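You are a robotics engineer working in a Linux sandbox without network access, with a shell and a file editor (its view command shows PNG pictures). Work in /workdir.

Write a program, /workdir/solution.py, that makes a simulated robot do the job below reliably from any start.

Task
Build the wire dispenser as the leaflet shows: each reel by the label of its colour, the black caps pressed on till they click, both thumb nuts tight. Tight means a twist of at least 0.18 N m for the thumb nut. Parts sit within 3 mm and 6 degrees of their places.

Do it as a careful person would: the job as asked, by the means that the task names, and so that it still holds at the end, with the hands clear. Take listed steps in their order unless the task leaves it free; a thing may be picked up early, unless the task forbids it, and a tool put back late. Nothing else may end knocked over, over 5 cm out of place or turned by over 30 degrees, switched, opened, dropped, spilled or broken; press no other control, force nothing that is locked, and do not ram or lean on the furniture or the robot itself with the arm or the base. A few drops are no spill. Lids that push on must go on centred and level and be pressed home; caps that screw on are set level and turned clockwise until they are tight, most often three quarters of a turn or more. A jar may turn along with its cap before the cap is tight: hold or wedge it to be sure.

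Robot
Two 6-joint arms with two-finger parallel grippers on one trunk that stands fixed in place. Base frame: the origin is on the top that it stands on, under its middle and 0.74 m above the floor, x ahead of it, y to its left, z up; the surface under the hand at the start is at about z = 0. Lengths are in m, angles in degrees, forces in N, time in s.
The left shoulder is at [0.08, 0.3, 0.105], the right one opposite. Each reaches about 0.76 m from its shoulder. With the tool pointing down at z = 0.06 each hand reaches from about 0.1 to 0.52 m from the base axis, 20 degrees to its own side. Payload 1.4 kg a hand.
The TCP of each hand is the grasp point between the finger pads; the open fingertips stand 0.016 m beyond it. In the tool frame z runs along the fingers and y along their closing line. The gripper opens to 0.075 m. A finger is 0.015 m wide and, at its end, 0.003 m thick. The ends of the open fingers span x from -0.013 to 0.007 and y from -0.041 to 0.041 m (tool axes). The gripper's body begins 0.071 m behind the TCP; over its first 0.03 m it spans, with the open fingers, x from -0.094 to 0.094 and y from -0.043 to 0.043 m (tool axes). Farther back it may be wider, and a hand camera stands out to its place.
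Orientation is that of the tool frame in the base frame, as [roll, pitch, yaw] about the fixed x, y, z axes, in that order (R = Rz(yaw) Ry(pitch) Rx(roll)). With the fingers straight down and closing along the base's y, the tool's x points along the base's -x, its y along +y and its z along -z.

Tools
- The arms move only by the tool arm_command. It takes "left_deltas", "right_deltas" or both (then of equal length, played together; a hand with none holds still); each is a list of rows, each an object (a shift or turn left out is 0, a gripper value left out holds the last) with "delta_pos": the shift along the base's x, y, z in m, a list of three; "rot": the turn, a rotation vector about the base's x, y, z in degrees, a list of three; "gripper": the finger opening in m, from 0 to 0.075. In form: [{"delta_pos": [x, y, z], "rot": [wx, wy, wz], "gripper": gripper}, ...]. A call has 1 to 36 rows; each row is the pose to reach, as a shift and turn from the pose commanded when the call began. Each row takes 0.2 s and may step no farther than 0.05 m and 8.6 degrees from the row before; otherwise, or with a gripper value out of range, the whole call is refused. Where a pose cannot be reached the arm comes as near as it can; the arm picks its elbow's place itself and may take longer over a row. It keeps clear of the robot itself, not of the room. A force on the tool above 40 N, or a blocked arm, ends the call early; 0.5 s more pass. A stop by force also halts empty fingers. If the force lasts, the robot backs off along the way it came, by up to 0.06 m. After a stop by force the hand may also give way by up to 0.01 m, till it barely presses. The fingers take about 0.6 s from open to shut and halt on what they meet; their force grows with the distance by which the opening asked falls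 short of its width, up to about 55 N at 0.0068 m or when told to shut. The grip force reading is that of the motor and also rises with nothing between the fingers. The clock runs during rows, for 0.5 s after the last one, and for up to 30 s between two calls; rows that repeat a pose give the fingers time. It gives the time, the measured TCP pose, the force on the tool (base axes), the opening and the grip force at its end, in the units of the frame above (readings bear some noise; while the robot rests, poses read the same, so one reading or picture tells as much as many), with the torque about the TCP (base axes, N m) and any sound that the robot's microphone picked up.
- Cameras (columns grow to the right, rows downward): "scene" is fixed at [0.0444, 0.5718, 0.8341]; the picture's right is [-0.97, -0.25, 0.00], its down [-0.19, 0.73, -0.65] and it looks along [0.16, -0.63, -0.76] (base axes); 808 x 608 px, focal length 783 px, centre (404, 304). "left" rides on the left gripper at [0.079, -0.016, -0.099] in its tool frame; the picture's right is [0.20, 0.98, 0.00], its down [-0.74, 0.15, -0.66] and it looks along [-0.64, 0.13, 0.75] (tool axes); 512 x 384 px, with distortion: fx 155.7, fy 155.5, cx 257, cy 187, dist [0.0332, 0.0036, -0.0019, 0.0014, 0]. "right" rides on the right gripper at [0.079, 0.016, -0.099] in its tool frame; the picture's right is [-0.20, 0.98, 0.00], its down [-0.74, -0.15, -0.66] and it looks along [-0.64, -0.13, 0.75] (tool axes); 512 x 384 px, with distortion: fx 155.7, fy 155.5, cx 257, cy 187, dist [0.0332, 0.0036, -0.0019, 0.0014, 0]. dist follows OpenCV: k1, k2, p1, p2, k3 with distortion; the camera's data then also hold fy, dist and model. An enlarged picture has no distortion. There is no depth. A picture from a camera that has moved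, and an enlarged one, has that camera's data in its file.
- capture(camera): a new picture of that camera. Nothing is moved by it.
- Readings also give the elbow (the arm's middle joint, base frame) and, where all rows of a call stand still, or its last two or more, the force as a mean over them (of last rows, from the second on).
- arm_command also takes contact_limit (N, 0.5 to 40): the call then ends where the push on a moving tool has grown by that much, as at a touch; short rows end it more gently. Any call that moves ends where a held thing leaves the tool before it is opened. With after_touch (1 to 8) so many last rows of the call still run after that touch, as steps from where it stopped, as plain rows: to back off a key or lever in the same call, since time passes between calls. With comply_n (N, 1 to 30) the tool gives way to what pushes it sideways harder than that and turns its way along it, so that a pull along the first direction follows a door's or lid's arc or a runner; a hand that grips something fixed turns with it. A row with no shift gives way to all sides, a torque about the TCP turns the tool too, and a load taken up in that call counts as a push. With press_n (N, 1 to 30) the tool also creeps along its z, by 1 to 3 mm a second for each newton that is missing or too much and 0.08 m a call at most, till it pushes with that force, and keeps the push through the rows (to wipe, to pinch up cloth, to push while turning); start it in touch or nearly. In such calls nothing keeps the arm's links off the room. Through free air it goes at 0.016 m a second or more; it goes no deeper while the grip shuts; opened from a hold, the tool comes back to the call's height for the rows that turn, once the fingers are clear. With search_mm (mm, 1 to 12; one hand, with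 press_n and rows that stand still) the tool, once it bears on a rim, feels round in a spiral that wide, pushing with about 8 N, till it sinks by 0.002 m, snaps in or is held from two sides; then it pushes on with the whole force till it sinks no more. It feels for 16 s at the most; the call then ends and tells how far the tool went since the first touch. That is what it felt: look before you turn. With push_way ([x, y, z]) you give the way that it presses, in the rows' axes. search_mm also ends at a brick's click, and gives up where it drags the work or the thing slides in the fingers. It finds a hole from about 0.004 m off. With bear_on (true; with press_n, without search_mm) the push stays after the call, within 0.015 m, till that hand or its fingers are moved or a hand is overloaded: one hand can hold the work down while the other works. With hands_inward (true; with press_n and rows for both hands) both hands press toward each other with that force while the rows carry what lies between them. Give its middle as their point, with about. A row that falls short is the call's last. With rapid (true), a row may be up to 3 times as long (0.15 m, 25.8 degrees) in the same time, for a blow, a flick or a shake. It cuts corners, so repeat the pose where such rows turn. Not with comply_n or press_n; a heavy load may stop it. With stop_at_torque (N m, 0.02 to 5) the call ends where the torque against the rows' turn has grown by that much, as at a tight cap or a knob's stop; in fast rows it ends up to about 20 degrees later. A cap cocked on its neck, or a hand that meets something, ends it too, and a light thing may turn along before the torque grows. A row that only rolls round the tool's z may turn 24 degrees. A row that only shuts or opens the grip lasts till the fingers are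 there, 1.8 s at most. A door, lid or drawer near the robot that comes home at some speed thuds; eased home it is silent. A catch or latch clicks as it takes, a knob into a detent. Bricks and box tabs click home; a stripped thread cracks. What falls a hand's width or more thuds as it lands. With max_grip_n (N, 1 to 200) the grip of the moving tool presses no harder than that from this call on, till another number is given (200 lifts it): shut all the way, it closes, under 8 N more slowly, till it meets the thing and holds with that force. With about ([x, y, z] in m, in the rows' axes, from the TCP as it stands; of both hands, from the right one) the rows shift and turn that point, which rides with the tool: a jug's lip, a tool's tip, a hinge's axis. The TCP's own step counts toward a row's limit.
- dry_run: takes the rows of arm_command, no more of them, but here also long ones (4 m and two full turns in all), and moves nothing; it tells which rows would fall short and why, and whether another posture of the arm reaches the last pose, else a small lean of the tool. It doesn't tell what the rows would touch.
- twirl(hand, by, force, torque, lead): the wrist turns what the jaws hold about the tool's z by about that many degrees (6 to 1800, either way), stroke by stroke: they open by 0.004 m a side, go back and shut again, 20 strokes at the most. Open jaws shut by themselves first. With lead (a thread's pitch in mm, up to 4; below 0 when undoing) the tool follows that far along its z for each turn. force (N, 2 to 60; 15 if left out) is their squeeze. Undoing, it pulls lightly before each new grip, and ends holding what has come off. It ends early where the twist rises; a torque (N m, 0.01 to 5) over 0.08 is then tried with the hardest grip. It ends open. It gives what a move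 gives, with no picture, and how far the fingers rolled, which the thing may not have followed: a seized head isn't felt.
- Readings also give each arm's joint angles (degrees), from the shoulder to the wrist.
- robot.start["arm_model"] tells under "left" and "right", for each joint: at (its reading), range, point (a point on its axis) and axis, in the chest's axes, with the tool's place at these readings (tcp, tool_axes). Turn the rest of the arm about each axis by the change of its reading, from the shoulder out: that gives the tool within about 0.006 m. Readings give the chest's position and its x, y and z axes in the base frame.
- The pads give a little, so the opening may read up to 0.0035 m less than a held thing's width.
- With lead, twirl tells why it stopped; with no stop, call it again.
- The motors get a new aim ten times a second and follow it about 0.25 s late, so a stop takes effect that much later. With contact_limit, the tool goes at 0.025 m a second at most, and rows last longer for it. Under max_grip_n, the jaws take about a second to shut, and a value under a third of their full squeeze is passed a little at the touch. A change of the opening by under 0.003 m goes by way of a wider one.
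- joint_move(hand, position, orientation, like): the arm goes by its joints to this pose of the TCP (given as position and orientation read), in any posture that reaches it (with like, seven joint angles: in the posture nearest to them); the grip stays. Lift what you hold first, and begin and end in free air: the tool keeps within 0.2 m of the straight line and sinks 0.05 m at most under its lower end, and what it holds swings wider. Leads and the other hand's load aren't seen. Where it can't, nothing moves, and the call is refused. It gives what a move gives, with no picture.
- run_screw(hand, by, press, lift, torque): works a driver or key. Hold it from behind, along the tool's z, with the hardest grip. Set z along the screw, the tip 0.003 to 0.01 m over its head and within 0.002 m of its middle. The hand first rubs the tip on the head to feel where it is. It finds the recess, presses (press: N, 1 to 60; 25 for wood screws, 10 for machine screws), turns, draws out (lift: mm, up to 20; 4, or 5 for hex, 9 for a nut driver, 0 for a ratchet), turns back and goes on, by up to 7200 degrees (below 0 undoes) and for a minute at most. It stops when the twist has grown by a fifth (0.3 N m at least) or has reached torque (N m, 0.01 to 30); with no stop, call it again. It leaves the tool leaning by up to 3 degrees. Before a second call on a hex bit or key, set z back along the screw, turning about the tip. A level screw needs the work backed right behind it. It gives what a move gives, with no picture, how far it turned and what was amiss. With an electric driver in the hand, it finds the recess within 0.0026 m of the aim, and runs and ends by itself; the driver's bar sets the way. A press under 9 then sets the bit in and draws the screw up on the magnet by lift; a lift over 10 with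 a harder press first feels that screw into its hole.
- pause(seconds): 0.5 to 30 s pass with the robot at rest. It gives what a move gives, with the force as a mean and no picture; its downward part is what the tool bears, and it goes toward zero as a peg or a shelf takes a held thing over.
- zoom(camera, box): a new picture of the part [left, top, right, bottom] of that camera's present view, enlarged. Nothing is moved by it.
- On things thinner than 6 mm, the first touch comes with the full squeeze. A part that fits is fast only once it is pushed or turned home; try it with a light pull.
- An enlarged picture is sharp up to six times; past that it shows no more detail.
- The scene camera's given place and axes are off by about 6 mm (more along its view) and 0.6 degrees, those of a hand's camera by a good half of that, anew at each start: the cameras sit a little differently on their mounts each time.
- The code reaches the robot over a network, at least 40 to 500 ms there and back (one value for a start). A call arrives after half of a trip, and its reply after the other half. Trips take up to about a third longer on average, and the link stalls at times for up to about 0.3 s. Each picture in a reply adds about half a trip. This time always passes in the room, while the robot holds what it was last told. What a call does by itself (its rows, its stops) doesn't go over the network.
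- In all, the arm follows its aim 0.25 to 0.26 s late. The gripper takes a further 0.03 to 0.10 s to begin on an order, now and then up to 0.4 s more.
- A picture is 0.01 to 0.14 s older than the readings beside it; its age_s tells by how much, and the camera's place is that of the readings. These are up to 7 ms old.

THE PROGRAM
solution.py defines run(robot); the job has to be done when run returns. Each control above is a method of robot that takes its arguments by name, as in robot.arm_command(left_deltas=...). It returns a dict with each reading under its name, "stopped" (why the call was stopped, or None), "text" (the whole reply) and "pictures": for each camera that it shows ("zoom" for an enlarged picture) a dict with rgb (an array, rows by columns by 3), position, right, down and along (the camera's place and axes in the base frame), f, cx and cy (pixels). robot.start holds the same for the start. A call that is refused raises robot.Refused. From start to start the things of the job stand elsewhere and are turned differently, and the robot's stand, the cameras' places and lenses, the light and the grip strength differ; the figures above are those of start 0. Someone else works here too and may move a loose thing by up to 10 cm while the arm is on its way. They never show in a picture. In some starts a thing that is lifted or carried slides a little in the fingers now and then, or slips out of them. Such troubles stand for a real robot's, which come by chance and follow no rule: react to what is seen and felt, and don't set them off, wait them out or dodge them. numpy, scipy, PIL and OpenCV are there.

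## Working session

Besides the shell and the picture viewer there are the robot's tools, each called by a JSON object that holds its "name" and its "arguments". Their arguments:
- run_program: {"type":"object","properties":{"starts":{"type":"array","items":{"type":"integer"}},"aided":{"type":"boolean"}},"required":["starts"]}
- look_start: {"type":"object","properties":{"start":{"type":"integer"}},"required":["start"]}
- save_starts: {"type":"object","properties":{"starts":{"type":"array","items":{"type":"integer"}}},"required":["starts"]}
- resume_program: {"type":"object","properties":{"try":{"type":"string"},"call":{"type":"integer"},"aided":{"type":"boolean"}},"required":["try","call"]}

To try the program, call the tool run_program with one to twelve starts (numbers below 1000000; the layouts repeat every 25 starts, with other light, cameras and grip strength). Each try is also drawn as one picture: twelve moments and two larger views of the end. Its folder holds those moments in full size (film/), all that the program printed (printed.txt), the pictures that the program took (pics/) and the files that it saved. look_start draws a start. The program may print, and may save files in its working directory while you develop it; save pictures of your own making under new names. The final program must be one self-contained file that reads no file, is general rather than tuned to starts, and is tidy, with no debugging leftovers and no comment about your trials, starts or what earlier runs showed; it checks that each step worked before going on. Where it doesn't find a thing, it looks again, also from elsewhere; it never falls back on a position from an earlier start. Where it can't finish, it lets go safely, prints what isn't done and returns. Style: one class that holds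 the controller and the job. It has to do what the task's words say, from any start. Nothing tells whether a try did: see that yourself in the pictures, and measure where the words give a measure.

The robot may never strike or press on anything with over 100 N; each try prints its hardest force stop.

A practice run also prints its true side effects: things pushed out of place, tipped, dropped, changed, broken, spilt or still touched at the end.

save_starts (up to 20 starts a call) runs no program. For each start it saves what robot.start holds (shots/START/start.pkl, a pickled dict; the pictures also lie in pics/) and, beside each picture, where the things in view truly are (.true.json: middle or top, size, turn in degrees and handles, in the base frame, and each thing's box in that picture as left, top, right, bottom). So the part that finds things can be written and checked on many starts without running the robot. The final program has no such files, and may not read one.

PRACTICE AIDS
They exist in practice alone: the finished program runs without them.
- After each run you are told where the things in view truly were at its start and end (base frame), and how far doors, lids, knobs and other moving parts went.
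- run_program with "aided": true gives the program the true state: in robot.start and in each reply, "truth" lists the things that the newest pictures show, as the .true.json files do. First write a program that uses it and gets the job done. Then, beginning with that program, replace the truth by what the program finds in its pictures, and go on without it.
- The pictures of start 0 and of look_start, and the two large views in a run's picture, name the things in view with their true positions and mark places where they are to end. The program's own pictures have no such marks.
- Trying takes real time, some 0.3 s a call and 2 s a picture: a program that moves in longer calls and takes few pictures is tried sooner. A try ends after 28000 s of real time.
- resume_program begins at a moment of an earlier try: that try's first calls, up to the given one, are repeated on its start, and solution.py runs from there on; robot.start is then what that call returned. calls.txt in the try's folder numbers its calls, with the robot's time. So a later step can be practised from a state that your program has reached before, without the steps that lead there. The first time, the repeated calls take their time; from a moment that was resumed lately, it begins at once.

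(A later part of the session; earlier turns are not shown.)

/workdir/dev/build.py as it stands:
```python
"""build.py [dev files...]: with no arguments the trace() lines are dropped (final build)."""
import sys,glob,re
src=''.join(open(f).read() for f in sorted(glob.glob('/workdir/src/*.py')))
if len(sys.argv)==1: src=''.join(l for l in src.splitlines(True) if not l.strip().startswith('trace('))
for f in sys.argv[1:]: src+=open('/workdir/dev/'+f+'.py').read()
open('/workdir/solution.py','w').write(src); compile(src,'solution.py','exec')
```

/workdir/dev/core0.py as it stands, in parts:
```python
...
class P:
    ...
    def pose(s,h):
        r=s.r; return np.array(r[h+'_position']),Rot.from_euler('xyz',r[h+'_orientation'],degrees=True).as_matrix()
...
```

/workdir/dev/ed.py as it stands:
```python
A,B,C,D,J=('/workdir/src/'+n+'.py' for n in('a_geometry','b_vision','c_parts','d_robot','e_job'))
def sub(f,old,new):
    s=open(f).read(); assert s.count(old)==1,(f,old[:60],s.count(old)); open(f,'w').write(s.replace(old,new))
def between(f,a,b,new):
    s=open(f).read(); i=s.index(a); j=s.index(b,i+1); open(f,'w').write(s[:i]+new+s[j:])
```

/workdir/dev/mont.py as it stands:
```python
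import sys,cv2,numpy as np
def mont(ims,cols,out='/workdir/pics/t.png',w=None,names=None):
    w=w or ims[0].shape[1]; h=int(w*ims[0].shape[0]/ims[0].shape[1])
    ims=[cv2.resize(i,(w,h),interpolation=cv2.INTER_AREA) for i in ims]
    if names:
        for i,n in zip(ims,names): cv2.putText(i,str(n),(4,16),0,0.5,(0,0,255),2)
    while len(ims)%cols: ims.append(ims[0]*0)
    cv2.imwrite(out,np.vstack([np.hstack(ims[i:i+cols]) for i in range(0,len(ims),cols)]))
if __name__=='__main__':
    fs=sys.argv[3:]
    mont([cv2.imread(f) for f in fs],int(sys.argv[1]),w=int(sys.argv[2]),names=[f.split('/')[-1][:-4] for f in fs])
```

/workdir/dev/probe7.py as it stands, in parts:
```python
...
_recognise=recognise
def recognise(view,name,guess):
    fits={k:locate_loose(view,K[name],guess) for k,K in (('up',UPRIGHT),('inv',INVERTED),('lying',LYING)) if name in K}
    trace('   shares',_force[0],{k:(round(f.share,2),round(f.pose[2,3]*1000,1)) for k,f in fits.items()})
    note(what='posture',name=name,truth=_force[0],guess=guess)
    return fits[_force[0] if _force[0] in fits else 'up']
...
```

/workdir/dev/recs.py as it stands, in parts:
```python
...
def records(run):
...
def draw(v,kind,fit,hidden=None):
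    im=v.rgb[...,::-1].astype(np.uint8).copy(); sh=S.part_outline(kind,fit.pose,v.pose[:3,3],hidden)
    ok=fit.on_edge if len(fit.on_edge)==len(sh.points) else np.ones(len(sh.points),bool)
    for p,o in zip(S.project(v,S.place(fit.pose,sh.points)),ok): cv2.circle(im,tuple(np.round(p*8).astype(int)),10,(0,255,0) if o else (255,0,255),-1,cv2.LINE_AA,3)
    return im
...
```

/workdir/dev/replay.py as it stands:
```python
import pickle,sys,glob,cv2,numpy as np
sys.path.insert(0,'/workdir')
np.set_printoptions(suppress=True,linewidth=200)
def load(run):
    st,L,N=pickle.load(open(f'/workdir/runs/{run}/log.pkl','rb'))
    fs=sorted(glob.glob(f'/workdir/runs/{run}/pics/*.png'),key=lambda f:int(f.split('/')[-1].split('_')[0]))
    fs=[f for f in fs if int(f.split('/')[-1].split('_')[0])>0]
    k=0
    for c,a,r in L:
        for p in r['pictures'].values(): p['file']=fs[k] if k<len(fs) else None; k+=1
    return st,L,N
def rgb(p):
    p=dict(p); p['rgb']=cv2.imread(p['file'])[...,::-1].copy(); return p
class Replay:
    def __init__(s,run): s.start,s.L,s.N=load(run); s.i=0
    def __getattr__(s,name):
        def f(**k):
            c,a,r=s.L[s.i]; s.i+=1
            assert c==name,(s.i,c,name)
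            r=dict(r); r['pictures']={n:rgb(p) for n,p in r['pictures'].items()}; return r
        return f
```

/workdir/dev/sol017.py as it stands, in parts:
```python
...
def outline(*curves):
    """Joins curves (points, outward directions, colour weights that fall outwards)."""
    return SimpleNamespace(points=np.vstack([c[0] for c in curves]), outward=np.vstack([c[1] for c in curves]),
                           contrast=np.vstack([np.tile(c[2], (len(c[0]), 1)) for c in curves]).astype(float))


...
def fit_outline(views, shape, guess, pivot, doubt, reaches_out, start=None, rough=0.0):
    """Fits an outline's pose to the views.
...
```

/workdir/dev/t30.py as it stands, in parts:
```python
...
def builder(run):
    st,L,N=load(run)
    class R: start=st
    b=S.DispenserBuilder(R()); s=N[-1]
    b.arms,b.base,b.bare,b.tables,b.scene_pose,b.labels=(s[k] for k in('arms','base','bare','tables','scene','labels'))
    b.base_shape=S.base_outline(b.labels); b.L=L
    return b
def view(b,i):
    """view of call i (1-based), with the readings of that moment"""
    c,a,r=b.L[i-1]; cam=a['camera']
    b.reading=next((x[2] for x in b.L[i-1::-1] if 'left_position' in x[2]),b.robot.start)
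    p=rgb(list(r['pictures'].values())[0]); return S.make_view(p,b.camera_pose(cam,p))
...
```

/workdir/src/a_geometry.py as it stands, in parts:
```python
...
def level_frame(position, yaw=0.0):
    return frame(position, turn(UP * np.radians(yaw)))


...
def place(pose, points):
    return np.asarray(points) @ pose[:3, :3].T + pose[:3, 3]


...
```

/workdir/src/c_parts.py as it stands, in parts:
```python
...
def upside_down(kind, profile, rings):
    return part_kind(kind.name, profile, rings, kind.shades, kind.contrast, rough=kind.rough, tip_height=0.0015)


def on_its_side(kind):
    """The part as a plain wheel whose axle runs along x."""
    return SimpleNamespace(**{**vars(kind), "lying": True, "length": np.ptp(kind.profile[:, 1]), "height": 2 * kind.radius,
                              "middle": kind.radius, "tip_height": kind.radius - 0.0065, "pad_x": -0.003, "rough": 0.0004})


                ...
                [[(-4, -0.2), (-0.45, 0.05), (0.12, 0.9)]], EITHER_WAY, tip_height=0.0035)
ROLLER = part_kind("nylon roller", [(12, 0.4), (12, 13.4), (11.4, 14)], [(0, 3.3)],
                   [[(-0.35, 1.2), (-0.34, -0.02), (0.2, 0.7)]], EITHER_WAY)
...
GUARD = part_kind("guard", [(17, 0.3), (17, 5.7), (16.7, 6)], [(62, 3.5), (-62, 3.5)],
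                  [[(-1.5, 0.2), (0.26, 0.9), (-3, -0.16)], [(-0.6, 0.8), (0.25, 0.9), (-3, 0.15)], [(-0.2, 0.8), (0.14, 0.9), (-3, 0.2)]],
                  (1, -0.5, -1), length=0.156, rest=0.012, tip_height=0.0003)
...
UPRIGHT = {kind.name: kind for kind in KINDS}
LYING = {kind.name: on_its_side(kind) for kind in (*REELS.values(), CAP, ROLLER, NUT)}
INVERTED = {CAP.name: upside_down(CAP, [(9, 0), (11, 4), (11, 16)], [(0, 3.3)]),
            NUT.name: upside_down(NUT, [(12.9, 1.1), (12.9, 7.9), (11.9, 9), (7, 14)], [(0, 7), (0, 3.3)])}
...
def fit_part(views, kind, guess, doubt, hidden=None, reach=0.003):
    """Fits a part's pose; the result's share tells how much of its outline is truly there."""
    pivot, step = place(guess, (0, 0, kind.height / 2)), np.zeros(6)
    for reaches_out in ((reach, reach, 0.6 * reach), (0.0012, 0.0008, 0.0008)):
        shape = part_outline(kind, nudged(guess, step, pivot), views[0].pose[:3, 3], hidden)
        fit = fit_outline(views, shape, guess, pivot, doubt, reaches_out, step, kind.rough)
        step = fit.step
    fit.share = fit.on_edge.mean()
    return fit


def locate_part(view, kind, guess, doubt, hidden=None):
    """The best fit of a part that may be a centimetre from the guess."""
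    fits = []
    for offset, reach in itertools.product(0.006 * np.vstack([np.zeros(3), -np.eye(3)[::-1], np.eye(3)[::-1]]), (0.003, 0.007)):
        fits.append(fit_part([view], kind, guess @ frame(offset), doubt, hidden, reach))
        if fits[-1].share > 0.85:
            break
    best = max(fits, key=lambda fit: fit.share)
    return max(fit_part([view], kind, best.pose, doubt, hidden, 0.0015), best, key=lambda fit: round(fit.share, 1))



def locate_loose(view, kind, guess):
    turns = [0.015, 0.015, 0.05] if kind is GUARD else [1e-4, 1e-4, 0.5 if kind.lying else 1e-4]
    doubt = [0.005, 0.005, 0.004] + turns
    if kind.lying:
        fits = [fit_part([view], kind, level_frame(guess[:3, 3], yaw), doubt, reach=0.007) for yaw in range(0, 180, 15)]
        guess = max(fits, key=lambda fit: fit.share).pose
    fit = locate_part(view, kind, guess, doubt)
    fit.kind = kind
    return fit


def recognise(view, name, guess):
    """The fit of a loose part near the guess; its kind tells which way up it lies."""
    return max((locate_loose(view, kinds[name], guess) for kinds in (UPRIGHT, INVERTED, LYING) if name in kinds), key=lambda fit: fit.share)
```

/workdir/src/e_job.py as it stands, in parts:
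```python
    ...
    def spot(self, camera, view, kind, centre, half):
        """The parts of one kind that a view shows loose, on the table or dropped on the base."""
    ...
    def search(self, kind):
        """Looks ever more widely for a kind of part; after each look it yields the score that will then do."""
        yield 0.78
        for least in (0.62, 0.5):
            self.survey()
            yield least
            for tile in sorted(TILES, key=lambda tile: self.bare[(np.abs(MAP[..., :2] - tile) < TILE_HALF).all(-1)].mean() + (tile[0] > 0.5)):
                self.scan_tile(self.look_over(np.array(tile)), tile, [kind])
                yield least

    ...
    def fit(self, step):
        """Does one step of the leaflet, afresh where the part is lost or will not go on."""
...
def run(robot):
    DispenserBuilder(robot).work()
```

View /workdir/pics/t.png

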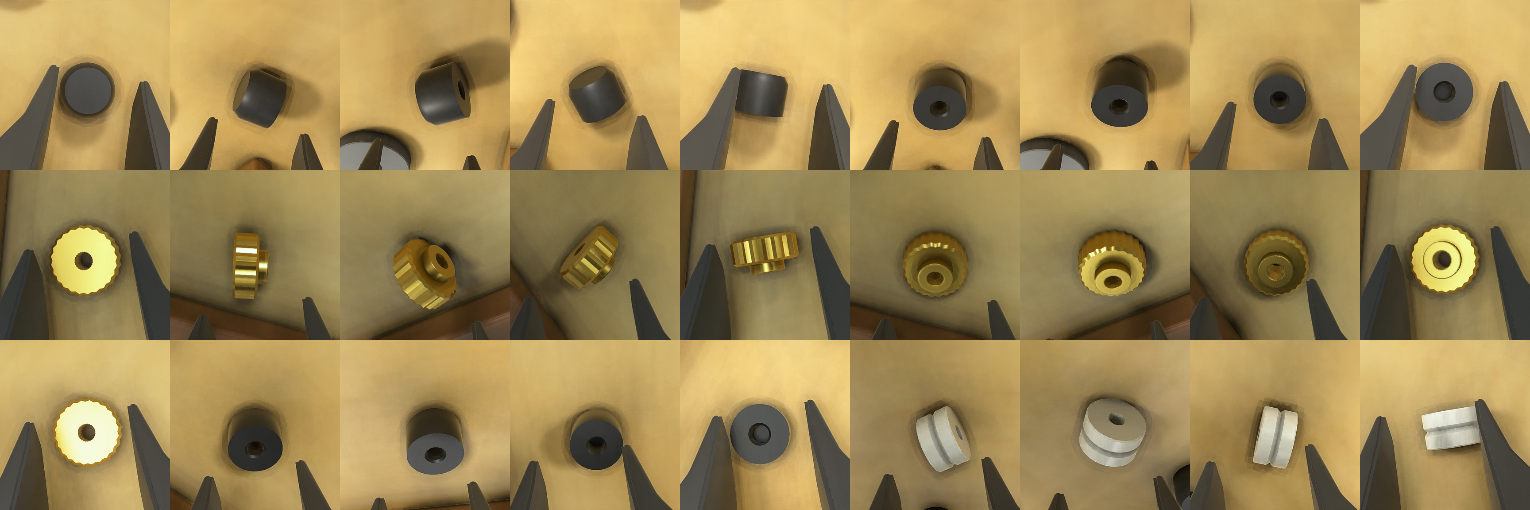

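```bash
cd /workdir && PYTHONPATH=dev python3 - <<'E'
from ed import *
sub(C,"[(9, 0), (11, 4), (11, 16)], [(0, 3.3)])","[(9, 0), (11, 4), (11, 16)], [(0, 4.1)])")
E
python3 dev/build.py hook && cd dev && cat > t62.py <<'E'
from t30 import *
from multiprocessing import Pool
def recs(run):
    b=builder(run); N=load(run)[2]; out=[]
    for n in N:
        if n.get('what')!='posture': continue
        v=view(b,n['call']); name=n['name']; row={}
        for k,K in (('up',S.UPRIGHT),('inv',S.INVERTED),('lying',S.LYING)):
            if name not in K: continue
            kind=K[name]; f=S.locate_loose(v,kind,n['guess'])
            curves=(S.wheel_curves if kind.lying else S.flat_curves)(kind,S.place(np.linalg.inv(f.pose),v.pose[:3,3]))
            sizes=[len(c[0]) for c in curves]; sh=S.outline(*curves)
            g=S.fit_outline([v],sh,f.pose,f.pose[:3,3],[1e-5]*6,(0.0008,),None,kind.rough)
            row[k]=(f.share,[x.mean() for x in np.split(g.on_edge,np.cumsum(sizes)[:-1])],f.pose)
        e=v.pose[:3,3]-n['guess'][:3,3]
        out.append((run,n['call'],name,n['truth'],np.degrees(np.arccos(e[2]/np.linalg.norm(e))),row))
    return out
if __name__=='__main__':
    R=sum(Pool(2).map(recs,[f'020_start{s}' for s in (36,37,41,43)]),[]); pickle.dump(R,open('post.pkl','wb'))
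    for r in sorted(R,key=lambda r:(r[2],r[3],r[4])):
        if r[2]=='thumb nut' or (r[3]=='inv' and 'cap' in r[2]):
            print(r[0][-2:],r[1],r[2][-3:],r[3],round(r[4]),' | '.join(f"{k} {v[0]*100:.0f} "+','.join(f'{x*100:.0f}' for x in v[1]) for k,v in r[5].items()))
E
OMP_NUM_THREADS=1 python3 t62.py
```

```text
37 185 cap inv 5 up 57 98,8 | inv 87 85,94 | lying 84 80,90
36 143 cap inv 5 up 56 96,6 | inv 97 96,94 | lying 85 68,100
43 229 cap inv 6 up 43 74,3 | inv 77 80,69 | lying 78 78,78
41 231 cap inv 7 up 37 48,22 | inv 73 72,75 | lying 83 78,93
43 226 cap inv 20 up 56 85,19 | inv 71 74,62 | lying 80 65,95
36 140 cap inv 20 up 51 76,19 | inv 79 78,75 | lying 83 77,97
37 182 cap inv 20 up 56 83,22 | inv 84 85,81 | lying 86 72,98
41 228 cap inv 21 up 55 78,25 | inv 76 78,62 | lying 76 70,75
43 222 cap inv 32 up 46 61,28 | inv 69 80,38 | lying 78 92,60
37 178 cap inv 32 up 48 65,25 | inv 76 87,44 | lying 83 93,70
36 136 cap inv 32 up 52 74,25 | inv 85 89,75 | lying 80 98,62
41 224 cap inv 32 up 50 67,28 | inv 92 85,100 | lying 82 95,70
43 224 cap inv 40 up 41 54,28 | inv 71 65,88 | lying 86 95,78
36 138 cap inv 41 up 50 67,28 | inv 79 78,81 | lying 84 97,75
37 180 cap inv 41 up 57 74,36 | inv 90 89,94 | lying 86 97,77
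41 226 cap inv 42 up 48 61,28 | inv 82 83,81 | lying 86 93,77
43 131 nut inv 7 up 84 100,94,100,6 | inv 100 100,100,100 | lying 72 67,72
41 130 nut inv 8 up 77 100,56,100,0 | inv 99 96,100,100 | lying 66 67,62
43 128 nut inv 20 up 91 94,88,70,100 | inv 97 96,100,94 | lying 82 82,82
41 127 nut inv 21 up 86 85,88,100,67 | inv 99 96,100,100 | lying 78 78,73
43 124 nut inv 31 up 86 96,56,68,96 | inv 99 98,100,100 | lying 83 92,75
41 123 nut inv 33 up 76 96,56,72,48 | inv 94 89,100,100 | lying 88 92,82
43 126 nut inv 40 up 83 98,75,76,68 | inv 95 93,96,100 | lying 80 83,80
41 125 nut inv 42 up 66 93,50,68,12 | inv 99 96,100,100 | lying 88 75,100
43 111 nut lying 6 up 58 61,75,39,61 | inv 66 61,75,69 | lying 98 98,97
43 153 nut lying 6 up 56 59,81,31,44 | inv 70 61,86,69 | lying 98 98,97
41 110 nut lying 7 up 60 56,81,35,71 | inv 69 56,82,81 | lying 90 93,88
41 150 nut lying 7 up 59 61,88,47,24 | inv 67 63,68,75 | lying 96 95,97
43 108 nut lying 19 up 46 52,75,39,17 | inv 59 54,75,62 | lying 95 97,92
43 150 nut lying 19 up 56 65,81,33,42 | inv 77 78,75,81 | lying 97 100,92
41 147 nut lying 20 up 49 52,81,42,38 | inv 76 63,96,69 | lying 98 95,95
41 107 nut lying 21 up 55 63,81,30,43 | inv 78 72,89,81 | lying 98 100,97
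43 104 nut lying 30 up 46 48,81,24,36 | inv 67 54,82,88 | lying 93 93,92
43 146 nut lying 31 up 46 46,69,20,32 | inv 66 57,82,62 | lying 91 87,95
41 103 nut lying 32 up 51 54,94,33,38 | inv 70 57,93,81 | lying 92 92,92
41 143 nut lying 32 up 46 52,75,24,44 | inv 57 54,57,75 | lying 95 90,100
43 148 nut lying 39 up 54 54,75,32,56 | inv 67 61,75,81 | lying 96 100,92
43 106 nut lying 39 up 54 56,88,28,60 | inv 74 74,71,88 | lying 87 95,82
41 145 nut lying 40 up 48 69,50,24,28 | inv 58 74,39,44 | lying 98 97,100
41 105 nut lying 41 up 65 83,81,28,64 | inv 74 87,61,62 | lying 92 95,88
37 91 nut up 6 up 86 100,100,100,0 | inv 71 100,0,100 | lying 49 55,47
43 91 nut up 7 up 86 100,100,93,13 | inv 71 100,0,100 | lying 70 60,75
41 88 nut up 8 up 84 100,100,100,0 | inv 70 98,0,100 | lying 46 70,23
43 170 nut up 19 up 91 94,100,65,100 | inv 63 96,4,69 | lying 68 65,67
41 168 nut up 21 up 91 98,100,96,61 | inv 66 98,4,69 | lying 67 70,65
36 75 nut up 30 up 91 96,100,64,100 | inv 65 98,11,44 | lying 78 92,62
37 76 nut up 30 up 90 100,100,80,72 | inv 71 96,29,62 | lying 83 88,78
43 166 nut up 30 up 91 98,100,62,96 | inv 63 100,7,38 | lying 70 85,57
41 74 nut up 32 up 77 96,100,62,33 | inv 62 98,11,31 | lying 82 93,68
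41 164 nut up 32 up 86 100,100,80,52 | inv 62 98,11,31 | lying 82 95,63
37 78 nut up 35 up 96 98,100,79,100 | inv 71 98,43,31 | lying 80 85,70
41 76 nut up 37 up 91 100,100,68,88 | inv 77 98,57,38 | lying 76 83,63
36 77 nut up 37 up 94 98,100,76,100 | inv 69 96,39,31 | lying 74 80,63
43 79 nut up 40 up 77 100,100,52,36 | inv 72 100,43,31 | lying 87 98,72
43 168 nut up 40 up 84 98,100,65,62 | inv 72 100,43,31 | lying 85 98,72
43 77 nut up 41 up 76 100,100,60,24 | inv 71 100,43,25 | lying 87 98,75
41 166 nut up 42 up 76 98,100,64,24 | inv 71 94,50,31 | lying 86 97,73
43 74 nut up 48 up 77 100,100,69,23 | inv 70 94,50,25 | lying 69 72,65
```

```bash
cd /workdir/dev && cat recs.py; grep -m3 "loose" ../runs/017_start34/printed.txt; ls ../runs | tr '\n' ' '
```

```text
"""records of held / seated / loose fits from printed.txt"""
from t30 import *
import re,os
KIND={k.name:k for k in S.KINDS}
def vecs(l): return [np.array(v.split(),float) for v in re.findall(r'\[([-0-9. e]+)\]',l)[1:]]
def records(run):
    b=builder(run); out=[]; kind=None; take=None
    for l in open(f'/workdir/runs/{run}/printed.txt'):
        m=re.match(r'\[(\d+)\] (.*)',l)
        if not m: continue
        n,t=int(m[1]),m[2].strip()
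        if t.startswith('====='):
            name=re.match(r'===== (.*?) \[',t)[1]; kind=KIND[name]; xy=vecs(l)[0]
            step=next(s for s in b.steps() if s.kind is kind and np.allclose(s.seat[:2,3],xy,atol=1e-3))
        elif t.startswith('take'): take=dict(call=n,heading=float(t.split()[1]),lean=float(t.split()[2]),grip=None)
        elif t.startswith('held'):
            v=vecs(l); hand=b.L[n-1][1]['camera']
            if take['grip'] is None:
                b.reading=b.L[take['call']-2][2]; tool=b.tool(hand)
                g=np.linalg.inv(tool)@S.level_frame((0,0,0),take['heading']); g[:3,3]=(v[0]-v[1])/1000; take['grip']=g
            out.append(dict(what='held',call=n,kind=kind,step=step,hand=hand,take=take,share=float(t.split()[1]),pos=v[0]))
        elif t.startswith('line'): out[-1]['line']=vecs(l)[0]
        elif t.startswith('seated'):
            out.append(dict(what='seated',call=n,kind=kind,step=step,hand=b.L[n-1][1]['camera'],share=float(t[len('seated '+kind.name):].split()[0]),pos=vecs(l)[0]))
        elif t.startswith('loose'):
            v=vecs(l); out.append(dict(what='loose',call=n,kind=kind,hand=b.L[n-1][1]['camera'],share=float(t[len('loose '+kind.name):].split()[0]),pos=v[0],guess=v[0]-v[1],yaw=float(t.split()[-1])))
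    return b,out
def seat_of(b,r):
    """the seat as seen with the two views before call n"""
    n=r['call']; views=[view(b,n-2),view(b,n-1)]
    fit=b.sight_base(r['hand'],views); return (b.base if fit is None else fit.pose)@r['step'].seat
def draw(v,kind,fit,hidden=None):
    im=v.rgb[...,::-1].astype(np.uint8).copy(); sh=S.part_outline(kind,fit.pose,v.pose[:3,3],hidden)
    ok=fit.on_edge if len(fit.on_edge)==len(sh.points) else np.ones(len(sh.points),bool)
    for p,o in zip(S.project(v,S.place(fit.pose,sh.points)),ok): cv2.circle(im,tuple(np.round(p*8).astype(int)),10,(0,255,0) if o else (255,0,255),-1,cv2.LINE_AA,3)
    return im
S.trace=lambda *a:None
RUNS=['014_start%d'%i for i in (28,29,30,32,33)]
if __name__=='__main__':
    ims=[];names=[]
    for run in RUNS:
        b,R=records(run)
        for r in R:
            if r['kind'] is S.NUT and r['what']!='loose':
                print(run,r['what'],r['call'],r['share'],r['pos'],r.get('line'),r['take']['grip'][:3,3]*1000 if 'take' in r else '')
                if r['what']=='seated' or r is [q for q in R if q.get('take') is r['take']][-1]: ims.append(view(b,r['call']).rgb[...,::-1].astype(np.uint8)); names.append(f"{run[-2:]} {r['what']} {r['call']}")
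    mont(ims,5,w=320,names=names)
[75] loose felt washer 1.0 [165.4 -75.4   2.3] [-0. -0.  0.] 0.0
[77] loose felt washer 1.0 [165.2 -75.1   2.6] [ 0. -0. -0.] 0.0
[104] loose felt washer 1.0 [469.2  90.    5.2] [-0.1 -0.1  0.1] -0.0
003_start5 004_start13 005_start8 006_start1 006_start21 006_start7 006_start8 007_start1 007_start21 007_start7 007_start8 008_start21 009_start0 009_start21 009_start7 009_start8 010_start0 010_start21 010_start7 010_start8 011_start21 012_start0 012_start21 013_start21 014_start25 014_start26 014_start27 014_start28 014_start29 014_start30 014_start32 014_start33 016_start30 017_start34 017_start35 017_start36 017_start37 017_start38 017_start39 017_start40 017_start41 017_start42 017_start43 017_start44 017_start45 018_start36 018_start37 018_start41 018_start43 019_start36 020_start36 020_start37 020_start41 020_start43 
```

```bash
cd /workdir/dev && cat > t63.py <<'E'
from recs import *
R=pickle.load(open('post.pkl','rb')); ims=[]; B={}
for r in R:
    if r[2]=='black cap' and r[3]=='inv':
        b=B.setdefault(r[0],None) or builder(r[0]); B[r[0]]=b
        v=view(b,r[1]); k=S.INVERTED['black cap']; f=S.fit_part([v],k,r[5]['inv'][2],[.001]*3+[1e-4]*3,None,.001)
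        ims.append(cv2.resize(draw(v,k,f)[60:330,120:390],(250,250)))
cv2.imwrite('../pics/t.png',np.vstack([np.hstack(ims[k:k+6]) for k in (0,6)]))
E
python3 t63.py
```

```text
(no output)
```

View /workdir/pics/t.png

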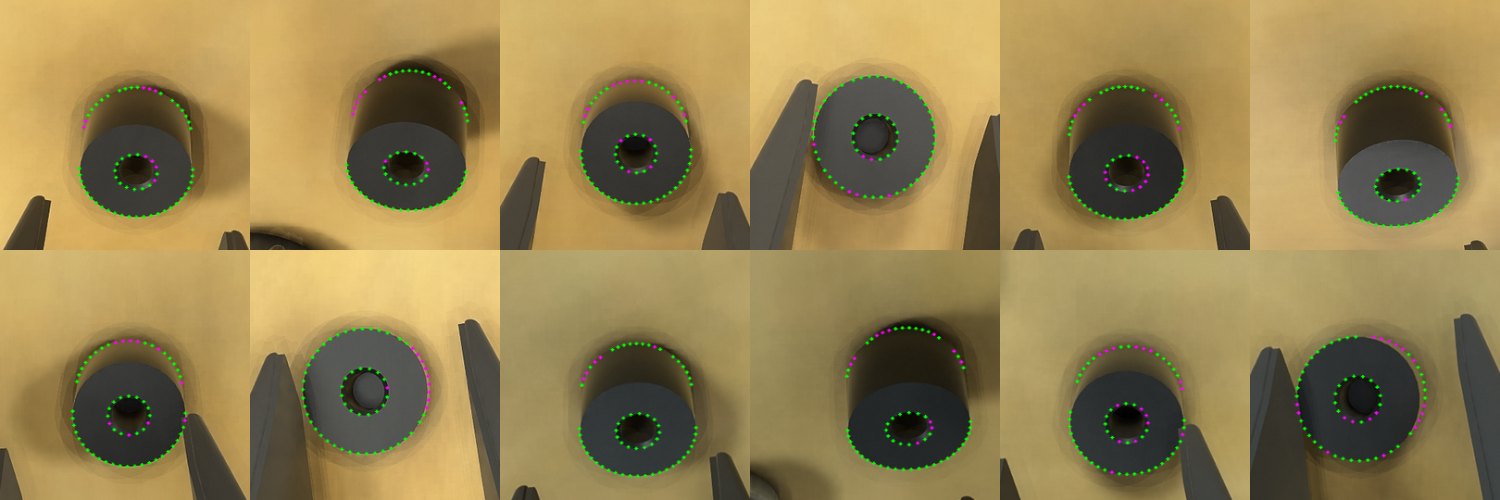

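```bash
cd /workdir && PYTHONPATH=dev python3 - <<'E'
from ed import *
sub(C,"[(9, 0), (11, 4), (11, 16)], [(0, 4.1)])","[(9, 0), (11, 4), (11, 16)], [(0, 11), (0, 4.2)])")
sub(B,"""                           contrast=np.vstack([np.tile(c[2], (len(c[0]), 1)) for c in curves]).astype(float))""",
"""                           contrast=np.vstack([np.tile(c[2], (len(c[0]), 1)) for c in curves]).astype(float),
                           curve=np.repeat(np.arange(len(curves)), [len(c[0]) for c in curves]))""")
sub(C,"""    fit.share = fit.on_edge.mean()
    return fit
""","""    fit.kind, fit.share = kind, fit.on_edge.mean()
    fit.shares = (np.bincount(shape.curve, fit.on_edge, 3) / np.maximum(np.bincount(shape.curve, None, 3), 1))[:1 + len(kind.rings)]
    return fit
""")
sub(C,"""    for offset, reach in itertools.product(0.006 * np.vstack([np.zeros(3), -np.eye(3)[::-1], np.eye(3)[::-1]]), (0.003, 0.007)):
""","""    offsets = np.minimum(2 * np.array(doubt[:3]), 0.006) * np.vstack([np.zeros(3), -np.eye(3)[::-1], np.eye(3)[::-1]])
    for offset, reach in itertools.product(offsets, (0.003, 0.007)):
""")
between(C,"\n\ndef locate_loose","def recognise",'''
def locate_loose(view, kind, guess):
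    """The fit of a part that rests near the guess.  A view from straight above leaves its height much as guessed."""
    ray = view.pose[:3, 3] - guess[:3, 3]
    rise = np.interp(np.linalg.norm(ray[:2]) / ray[2], (0.2, 0.45), (0.0004, 0.004))
    doubt = [0.005, 0.005, rise] + ([0.015, 0.015, 0.05] if kind is GUARD else [1e-4, 1e-4, 0.5 if kind.lying else 1e-4])
    if kind.lying:
        fits = [fit_part([view], kind, level_frame(guess[:3, 3], yaw), doubt, reach=0.007) for yaw in range(0, 180, 15)]
        guess = max(fits, key=lambda fit: fit.share).pose
    return locate_part(view, kind, guess, doubt)


''')
E
python3 dev/build.py hook && cd dev && cat > t62.py <<'E'
from recs import *
from multiprocessing import Pool
def one(v,name,guess):
    row={}
    for k,K in (('up',S.UPRIGHT),('inv',S.INVERTED),('lying',S.LYING)):
        if name in K: f=S.locate_loose(v,K[name],guess); row[k]=(f.share,f.shares,f.pose)
    e=v.pose[:3,3]-guess[:3,3]
    return np.degrees(np.arccos(e[2]/np.linalg.norm(e))),row
def recs(run):
    out=[]
    if run.startswith('020'):
        b=builder(run)
        for n in load(run)[2]:
            if n.get('what')=='posture': out.append((run,n['call'],n['name'],n['truth'],*one(view(b,n['call']),n['name'],n['guess'])))
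    else:
        b,R=records(run)
        for r in R:
            if r['what']=='loose' and r['kind'].name in S.LYING:
                out.append((run,r['call'],r['kind'].name,'up',*one(view(b,r['call']),r['kind'].name,S.level_frame(r['guess']/1000))))
    return out
if __name__=='__main__':
    R=sum(Pool(2).map(recs,[f'020_start{s}' for s in (36,37,41,43)]+[f'017_start{s}' for s in range(34,46)],1),[]); pickle.dump(R,open('post.pkl','wb'))
E
time OMP_NUM_THREADS=1 python3 t62.py; cat > t64.py <<'E'
from replay import *
R=pickle.load(open('post.pkl','rb'))
for name in ('thumb nut','black cap','nylon roller','reel'):
  for truth in ('up','inv','lying'):
    rs=[r for r in R if name in r[2] and (r[3]==truth if name!='nylon roller' else r[3].replace('inv','up')==truth)]
    if not rs: continue
    print(name,truth,len(rs))
    for k in rs[0][5]:
        q=lambda f:np.percentile([f(r[5][k]) for r in rs],[0,5,50,95,100]).round(2)
        print('    ',k.ljust(6),'share',q(lambda x:x[0]),'min',q(lambda x:x[1].min()),'mean',q(lambda x:x[1].mean()))
E
python3 t64.py
```

```text
thumb nut up 71
     up     share [0.76 0.77 0.88 0.95 0.97] min [0.56 0.94 0.98 1.   1.  ] mean [0.78 0.97 0.99 1.   1.  ]
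     inv    share [0.51 0.61 0.68 0.76 1.  ] min [0.   0.02 0.25 0.38 1.  ] mean [0.4  0.47 0.55 0.64 1.  ]
     lying  share [0.42 0.63 0.77 0.87 0.88] min [0.33 0.51 0.65 0.76 0.85] mean [0.42 0.63 0.77 0.87 0.88]
thumb nut inv 8
     up     share [0.66 0.67 0.83 0.89 0.9 ] min [0.5  0.52 0.66 0.92 0.94] mean [0.72 0.73 0.8  0.95 0.97]
     inv    share [0.91 0.92 0.98 1.   1.  ] min [0.83 0.85 0.96 0.99 1.  ] mean [0.94 0.95 0.98 1.   1.  ]
     lying  share [0.66 0.7  0.82 0.88 0.88] min [0.65 0.66 0.76 0.82 0.83] mean [0.66 0.7  0.82 0.88 0.88]
thumb nut lying 16
     up     share [0.46 0.46 0.54 0.64 0.65] min [0.48 0.5  0.54 0.69 0.81] mean [0.55 0.55 0.68 0.77 0.84]
     inv    share [0.57 0.58 0.68 0.77 0.8 ] min [0.43 0.47 0.59 0.69 0.74] mean [0.54 0.59 0.72 0.82 0.82]
     lying  share [0.87 0.87 0.95 0.98 0.98] min [0.8  0.85 0.92 0.97 0.97] mean [0.87 0.87 0.95 0.98 0.98]
black cap up 119
     up     share [0.06 0.83 0.91 0.98 1.  ] min [0.02 0.72 0.89 0.96 1.  ] mean [0.07 0.81 0.91 0.97 1.  ]
     inv    share [0.06 0.36 0.45 0.57 0.71] min [0.   0.   0.   0.12 0.25] mean [0.07 0.29 0.35 0.46 0.55]
     lying  share [0.16 0.69 0.8  0.87 0.9 ] min [0.08 0.62 0.73 0.83 0.88] mean [0.16 0.69 0.8  0.87 0.9 ]
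black cap inv 16
     up     share [0.38 0.4  0.49 0.56 0.57] min [0.   0.02 0.25 0.32 0.36] mean [0.34 0.36 0.47 0.53 0.55]
     inv    share [0.78 0.8  0.86 0.92 0.92] min [0.44 0.58 0.75 0.86 0.89] mean [0.73 0.74 0.85 0.93 0.94]
     lying  share [0.78 0.78 0.83 0.87 0.87] min [0.62 0.62 0.73 0.8  0.8 ] mean [0.78 0.78 0.83 0.87 0.87]
black cap lying 32
     up     share [0.27 0.28 0.37 0.43 0.45] min [0.17 0.22 0.31 0.36 0.39] mean [0.26 0.28 0.36 0.42 0.44]
     inv    share [0.21 0.28 0.35 0.41 0.42] min [0.   0.03 0.15 0.28 0.31] mean [0.2  0.25 0.31 0.36 0.36]
     lying  share [0.81 0.85 0.95 0.99 1.  ] min [0.72 0.77 0.93 0.99 1.  ] mean [0.81 0.85 0.95 0.99 1.  ]
nylon roller up 123
     up     share [0.18 0.78 0.95 1.   1.  ] min [0.06 0.74 0.94 1.   1.  ] mean [0.14 0.85 0.97 1.   1.  ]
     lying  share [0.42 0.67 0.77 0.86 0.87] min [0.37 0.48 0.65 0.73 0.78] mean [0.42 0.67 0.77 0.86 0.87]
nylon roller lying 12
     up     share [0.26 0.26 0.34 0.42 0.42] min [0.06 0.1  0.25 0.34 0.38] mean [0.23 0.25 0.32 0.38 0.41]
     lying  share [0.91 0.92 0.99 1.   1.  ] min [0.82 0.85 0.98 1.   1.  ] mean [0.91 0.92 0.99 1.   1.  ]
reel up 93
     up     share [0.9  0.93 0.97 1.   1.  ] min [0.54 0.71 0.83 1.   1.  ] mean [0.77 0.84 0.92 1.   1.  ]
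     lying  share [0.29 0.36 0.47 0.56 0.71] min [0.07 0.12 0.27 0.38 0.45] mean [0.29 0.36 0.47 0.56 0.71]
real	4m58.069s
user	9m29.495s
sys	0m1.605s
```

```bash
cd /workdir/dev && cat > t65.py <<'E'
from replay import *
R=[r for r in pickle.load(open('post.pkl','rb')) if max(v[0] for v in r[5].values())>.55]
R=[(*r[:3],'inv' if (r[0]=='017_start36' and r[2]=='thumb nut' and r[5]['inv'][0]>.9) else 'up' if r[2]=='nylon roller' and r[3]=='inv' else r[3],*r[4:]) for r in R]
for nm,f in (('min',lambda x:x[1].min()),('mean',lambda x:x[1].mean()),('prod',lambda x:x[1].prod()),('share',lambda x:x[0])):
    d=[(f(r[5]['lying'])-max(f(v) for k,v in r[5].items() if k!='lying'),r[0][-2:],r[1],r[2][-3:],r[3]) for r in R]
    print(nm,'flat worst',[(round(x[0],2),*x[1:]) for x in sorted([x for x in d if x[-1]!='lying'])[-4:]])
    print(nm,'lying worst',[(round(x[0],2),*x[1:]) for x in sorted([x for x in d if x[-1]=='lying'])[:4]])
    d=[(f(r[5]['inv'])-f(r[5]['up']),r[0][-2:],r[1],r[2][-3:],r[3]) for r in R if 'inv' in r[5] and r[3]!='lying']
    print('   inv-up: up worst',[(round(x[0],2),*x[1:]) for x in sorted([x for x in d if x[-1]=='up'])[-2:]],'inv worst',[(round(x[0],2),*x[1:]) for x in sorted([x for x in d if x[-1]=='inv'])[:3]])
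for r in R:
    if r[4]<15: print(r[0][-2:],r[1],r[2][-3:],r[3],(r[5][r[3]][2][2,3]*1000).round(1),round(r[5][r[3]][0],2),end='; ')
E
python3 t65.py
```

```text
min flat worst [(np.float64(0.13), '42', 520, 'ler', 'up'), (np.float64(0.14), '45', 352, 'cap', 'up'), (np.float64(0.15), '41', 187, 'cap', 'up'), (np.float64(0.18), '43', 222, 'cap', 'inv')]
min lying worst [(np.float64(0.07), '41', 105, 'nut', 'lying'), (np.float64(0.12), '43', 106, 'nut', 'lying'), (np.float64(0.21), '41', 107, 'nut', 'lying'), (np.float64(0.27), '43', 150, 'nut', 'lying')]
   inv-up: up worst [(np.float64(-0.56), '41', 509, 'nut', 'up'), (np.float64(-0.52), '41', 187, 'cap', 'up')] inv worst [(np.float64(0.06), '43', 128, 'nut', 'inv'), (np.float64(0.06), '43', 131, 'nut', 'inv'), (np.float64(0.16), '43', 222, 'cap', 'inv')]
mean flat worst [(np.float64(0.05), '41', 273, 'cap', 'up'), (np.float64(0.06), '41', 228, 'cap', 'inv'), (np.float64(0.07), '43', 188, 'cap', 'up'), (np.float64(0.09), '41', 187, 'cap', 'up')]
mean lying worst [(np.float64(0.07), '41', 105, 'nut', 'lying'), (np.float64(0.11), '43', 150, 'nut', 'lying'), (np.float64(0.13), '43', 106, 'nut', 'lying'), (np.float64(0.14), '41', 147, 'nut', 'lying')]
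   inv-up: up worst [(np.float64(-0.24), '43', 188, 'cap', 'up'), (np.float64(-0.23), '41', 273, 'cap', 'up')] inv worst [(np.float64(0.03), '43', 131, 'nut', 'inv'), (np.float64(0.06), '43', 128, 'nut', 'inv'), (np.float64(0.13), '41', 127, 'nut', 'inv')]
prod flat worst [(np.float64(0.19), '43', 224, 'cap', 'inv'), (np.float64(0.22), '37', 178, 'cap', 'inv'), (np.float64(0.25), '41', 228, 'cap', 'inv'), (np.float64(0.25), '43', 222, 'cap', 'inv')]
prod lying worst [(np.float64(0.13), '41', 105, 'nut', 'lying'), (np.float64(0.28), '41', 110, 'nut', 'lying'), (np.float64(0.3), '43', 106, 'nut', 'lying'), (np.float64(0.34), '43', 150, 'nut', 'lying')]
   inv-up: up worst [(np.float64(-0.53), '35', 474, 'cap', 'up'), (np.float64(-0.5), '41', 187, 'cap', 'up')] inv worst [(np.float64(0.06), '43', 131, 'nut', 'inv'), (np.float64(0.08), '43', 128, 'nut', 'inv'), (np.float64(0.15), '43', 222, 'cap', 'inv')]
share flat worst [(np.float64(0.1), '41', 166, 'nut', 'up'), (np.float64(0.1), '43', 79, 'nut', 'up'), (np.float64(0.11), '43', 77, 'nut', 'up'), (np.float64(0.12), '42', 522, 'ler', 'up')]
share lying worst [(np.float64(0.12), '43', 106, 'nut', 'lying'), (np.float64(0.17), '43', 150, 'nut', 'lying'), (np.float64(0.17), '41', 105, 'nut', 'lying'), (np.float64(0.18), '41', 107, 'nut', 'lying')]
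   inv-up: up worst [(np.float64(-0.04), '43', 79, 'nut', 'up'), (np.float64(-0.03), '38', 649, 'nut', 'up')] inv worst [(np.float64(0.07), '43', 128, 'nut', 'inv'), (np.float64(0.1), '41', 127, 'nut', 'inv'), (np.float64(0.12), '43', 126, 'nut', 'inv')]
36 102 cap up -0.7 0.91; 36 122 cap lying -0.0 0.94; 36 143 cap inv -0.1 0.86; 36 164 cap lying 0.0 0.86; 36 201 ler up 0.0 1.0; 36 221 ler lying 0.1 0.91; 37 91 nut up -0.1 0.8; 37 144 cap up 0.3 1.0; 37 165 cap lying 0.0 0.98; 37 185 cap inv 0.3 0.92; 37 205 cap lying -0.0 0.88; 37 242 ler up -0.2 0.94; 37 263 ler lying 0.0 0.98; 41 88 nut up -0.0 0.83; 41 110 nut lying -0.8 0.88; 41 130 nut inv -0.0 0.91; 41 150 nut lying -0.0 0.97; 41 187 cap up 0.9 0.76; 41 209 cap lying 0.0 0.98; 41 231 cap inv -0.4 0.83; 41 253 cap lying 0.0 0.98; 41 291 ler up 0.2 0.98; 41 313 ler lying 0.1 0.99; 43 91 nut up 0.1 0.84; 43 111 nut lying 0.0 0.98; 43 131 nut inv 0.1 1.0; 43 153 nut lying 0.0 0.98; 43 188 cap up 1.0 0.8; 43 208 cap lying 0.0 0.97; 43 229 cap inv 1.2 0.83; 43 250 cap lying 0.1 0.93; 43 286 ler up 1.0 0.8; 45 644 nut up -1.9 0.78; 45 646 nut up -2.7 0.78; 
```

```bash
cd /workdir && PYTHONPATH=dev python3 - <<'E'
from ed import *
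sub(C,"""    fit.shares = (np.bincount(shape.curve, fit.on_edge, 3) / np.maximum(np.bincount(shape.curve, None, 3), 1))[:1 + len(kind.rings)]
""","""    fit.weakest = min(fit.on_edge[shape.curve == k].mean() for k in set(shape.curve) if k <= len(kind.rings))
""")
sub(C,'''    """Fits a part's pose; the result's share tells how much of its outline is truly there."""''',
'''    """Fits a part's pose.

    The result's share tells how much of the outline is truly there, and weakest how much of its faintest curve.
    """''')
s=open(C).read(); i=s.index("def recognise")
s=s[:i]+'''def recognise(view, name, guess):
    """The fit of a loose part near the guess; its kind tells which way up it lies."""
    best = locate_loose(view, UPRIGHT[name], guess)
    for kind in (kinds[name] for kinds in (INVERTED, LYING) if name in kinds):
        if best.weakest + kind.handicap < 1:
            fit = locate_loose(view, kind, guess)
            best = fit if fit.weakest > best.weakest + kind.handicap else best
    return best


'''
open(C,'w').write(s)
sub(C,"""rough=kind.rough, tip_height=0.0015)""","""rough=kind.rough, tip_height=0.0015, handicap=-0.2)""")
sub(C,'''    """The part as a plain wheel whose axle runs along x."""''','''    """The part as a plain wheel whose axle runs along x.  It is believed if it fits better by its handicap."""''')
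sub(C,'''"pad_x": -0.003, "rough": 0.0004})''','''"pad_x": -0.003, "rough": 0.0004,
                              "handicap": 0.02 if kind.rough else 0.3})''')
E
python3 dev/build.py hook && cd dev && cat > t66.py <<'E'
from recs import *
for s in (36,37,41,43):
    run=f'020_start{s}'; b=builder(run)
    for n in load(run)[2]:
        if n.get('what') in('wide','scene'):
            v=view(b,n['call']+1); cam=b.L[n['call']][1]['camera']; g=n['guess'][:3,3]
            P=b.spot(cam,v,S.UPRIGHT[n['name']],g,(.06,.06))
            near=[p for p in P if np.linalg.norm(p.pose[:2,3]-g[:2])<.025]
            print(s,n['name'][-3:],n['truth'],n['what'],[(round(float(p.score),2),((p.pose[:3,3]-g)*1000).round().tolist()) for p in near[:2]],end=' | ' if n['what']=='wide' else '\n')
E
python3 t66.py
```

```text
36 cap lying wide [(0.98, [6.0, -2.0, 0.0])] | 36 cap lying scene [(0.57, [7.0, -5.0, 0.0])]
36 cap inv wide [(0.99, [5.0, -1.0, 0.0])] | 36 cap inv scene [(0.58, [7.0, -4.0, 0.0])]
36 cap lying wide [(0.88, [2.0, -4.0, 0.0])] | 36 cap lying scene [(0.61, [3.0, -6.0, 0.0])]
36 cap up wide [(1.0, [2.0, -2.0, 0.0])] | 36 cap up scene [(0.55, [3.0, -5.0, 0.0])]
36 ler lying wide [(0.84, [3.0, 2.0, 0.0])] | 36 ler lying scene [(0.86, [6.0, 3.0, 0.0])]
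36 ler inv wide [(1.0, [0.0, 4.0, 0.0])] | 36 ler inv scene [(0.97, [6.0, 7.0, 0.0])]
37 cap lying wide [(0.95, [4.0, 6.0, 0.0])] | 37 cap lying scene [(0.56, [-5.0, -20.0, 0.0])]
37 cap inv wide [(1.0, [5.0, 5.0, 0.0])] | 37 cap inv scene [(0.56, [-4.0, -20.0, 0.0])]
37 cap lying wide [(0.86, [6.0, 5.0, 0.0])] | 37 cap lying scene [(0.52, [-6.0, -17.0, 0.0])]
37 cap up wide [(0.98, [2.0, 4.0, 0.0])] | 37 cap up scene [(0.56, [-4.0, -18.0, 0.0])]
37 ler lying wide [(0.85, [7.0, 3.0, 0.0])] | 37 ler lying scene [(0.42, [3.0, 5.0, 0.0])]
37 ler inv wide [(1.0, [7.0, -5.0, 0.0])] | 37 ler inv scene []
41 nut lying wide [(0.46, [6.0, 0.0, 0.0])] | 41 nut lying scene []
41 nut inv wide [(0.97, [-0.0, 0.0, 0.0])] | 41 nut inv scene []
41 nut lying wide [(0.53, [7.0, 0.0, 0.0])] | 41 nut lying scene []
41 nut up wide [(1.0, [2.0, 1.0, 0.0])] | 41 nut up scene []
41 cap lying wide [(0.97, [7.0, -2.0, 0.0])] | 41 cap lying scene [(0.66, [3.0, -1.0, 0.0])]
41 cap inv wide [(0.97, [11.0, -3.0, 0.0])] | 41 cap inv scene [(0.63, [6.0, -1.0, 0.0])]
41 cap lying wide [(0.95, [9.0, -7.0, 0.0])] | 41 cap lying scene [(0.65, [6.0, -5.0, 0.0])]
41 cap up wide [(0.95, [1.0, -11.0, 0.0])] | 41 cap up scene [(0.75, [-2.0, -10.0, 0.0])]
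41 ler lying wide [(0.78, [6.0, -5.0, 0.0])] | 41 ler lying scene [(0.42, [0.0, -4.0, 0.0])]
41 ler inv wide [(1.0, [7.0, -1.0, 0.0])] | 41 ler inv scene []
43 nut lying wide [(0.59, [5.0, -9.0, 0.0])] | 43 nut lying scene [(0.57, [8.0, -10.0, 0.0])]
43 nut inv wide [(0.95, [0.0, -2.0, 0.0])] | 43 nut inv scene [(0.86, [3.0, 0.0, 0.0])]
43 nut lying wide [(0.56, [3.0, -5.0, 0.0])] | 43 nut lying scene [(0.55, [3.0, -7.0, 0.0])]
43 nut up wide [(1.0, [1.0, -5.0, 0.0])] | 43 nut up scene [(0.97, [3.0, -5.0, 0.0])]
43 cap lying wide [(0.94, [1.0, -7.0, 0.0])] | 43 cap lying scene []
43 cap inv wide [(0.99, [0.0, -11.0, 0.0])] | 43 cap inv scene []
43 cap lying wide [(0.95, [-2.0, -11.0, 0.0])] | 43 cap lying scene []
43 cap up wide [(1.0, [0.0, -8.0, 0.0])] | 43 cap up scene []
```

```bash
cd /workdir && PYTHONPATH=dev python3 - <<'E'
from ed import *
sub(C,"""        if best.weakest + kind.handicap < 1:
            fit = locate_loose(view, kind, guess)
            best = fit if fit.weakest > best.weakest + kind.handicap else best
""","""        needed = max(best.weakest + kind.handicap, 0.7 if kind.lying else 0.4)
        if needed < 1:
            fit = locate_loose(view, kind, guess)
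            best = fit if fit.weakest > needed else best
""")
sub(J,"for least in (0.62, 0.5):","for least in (0.62, 0.45):")
E
cd dev; cat > t67.py <<'E'
from t30 import *
import os
for run in sorted(os.listdir('../runs')):
    if not os.path.exists(f'../runs/{run}/log.pkl'): continue
    try: st,L,N=load(run)
    except Exception as e: continue
    grip=None
    for i,(c,a,r) in enumerate(L):
        if c!='arm_command': continue
        hand='left' if 'left_deltas' in a else 'right'
        rows=a[hand+'_deltas']
        if rows[0].get('gripper')==0 : grip=(r['time'],np.array(r[hand+'_position']),r[hand+'_width'],i)
        if 'left the tool' in r['text']:
            print(run,i+1,'calls since',i-grip[3],'dt',round(r['time']-grip[0],1),'from',grip[1].round(3),'w',grip[2],'at',np.round(r[hand+'_position'],3),r['stopped'][:20])
E
python3 t67.py
```

```text
007_start7 76 calls since 1 dt 1.4 from [ 0.223 -0.511  0.026] w 0.0073 at [ 0.225 -0.522  0.045] stopped in row 4 (ri
011_start21 238 calls since 3 dt 9.2 from [0.321 0.08  0.064] w 0.0246 at [0.337 0.094 0.066] stopped in row 10 (l
011_start21 400 calls since 0 dt 0.0 from [ 0.318 -0.05   0.072] w 0.0 at [ 0.318 -0.05   0.072] stopped in row 1 (ri
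011_start21 448 calls since 3 dt 10.7 from [ 0.325 -0.044  0.066] w 0.0251 at [ 0.312 -0.027  0.067] stopped in row 11 (r
011_start21 481 calls since 0 dt 0.0 from [ 0.324 -0.048  0.071] w 0.0128 at [ 0.324 -0.048  0.071] stopped in row 1 (ri
011_start21 493 calls since 3 dt 11.0 from [ 0.325 -0.043  0.064] w 0.0254 at [ 0.335 -0.056  0.059] stopped in row 11 (r
014_start32 344 calls since 1 dt 2.6 from [ 0.15  -0.034  0.022] w 0.0374 at [ 0.153 -0.034  0.062] stopped in row 6 (ri
014_start33 485 calls since 2 dt 4.9 from [ 0.221 -0.099  0.021] w 0.0206 at [ 0.409 -0.153  0.112] stopped in row 11 (r
017_start36 524 calls since 2 dt 4.5 from [ 0.207 -0.413  0.021] w 0.0249 at [ 0.284 -0.414  0.115] stopped in row 9 (ri
017_start39 293 calls since 1 dt 2.7 from [0.207 0.018 0.02 ] w 0.0542 at [0.21  0.019 0.068] stopped in row 8 (ri
017_start45 301 calls since 1 dt 2.6 from [ 0.259 -0.257  0.028] w 0.0206 at [ 0.262 -0.257  0.064] stopped in row 7 (ri
017_start45 651 calls since 2 dt 5.0 from [ 0.138 -0.24   0.018] w 0.0248 at [ 0.266 -0.143  0.108] stopped in row 8 (ri
020_start36 83 calls since 2 dt 5.8 from [ 0.209 -0.416  0.022] w 0.0249 at [ 0.29  -0.403  0.115] stopped in row 7 (ri
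```

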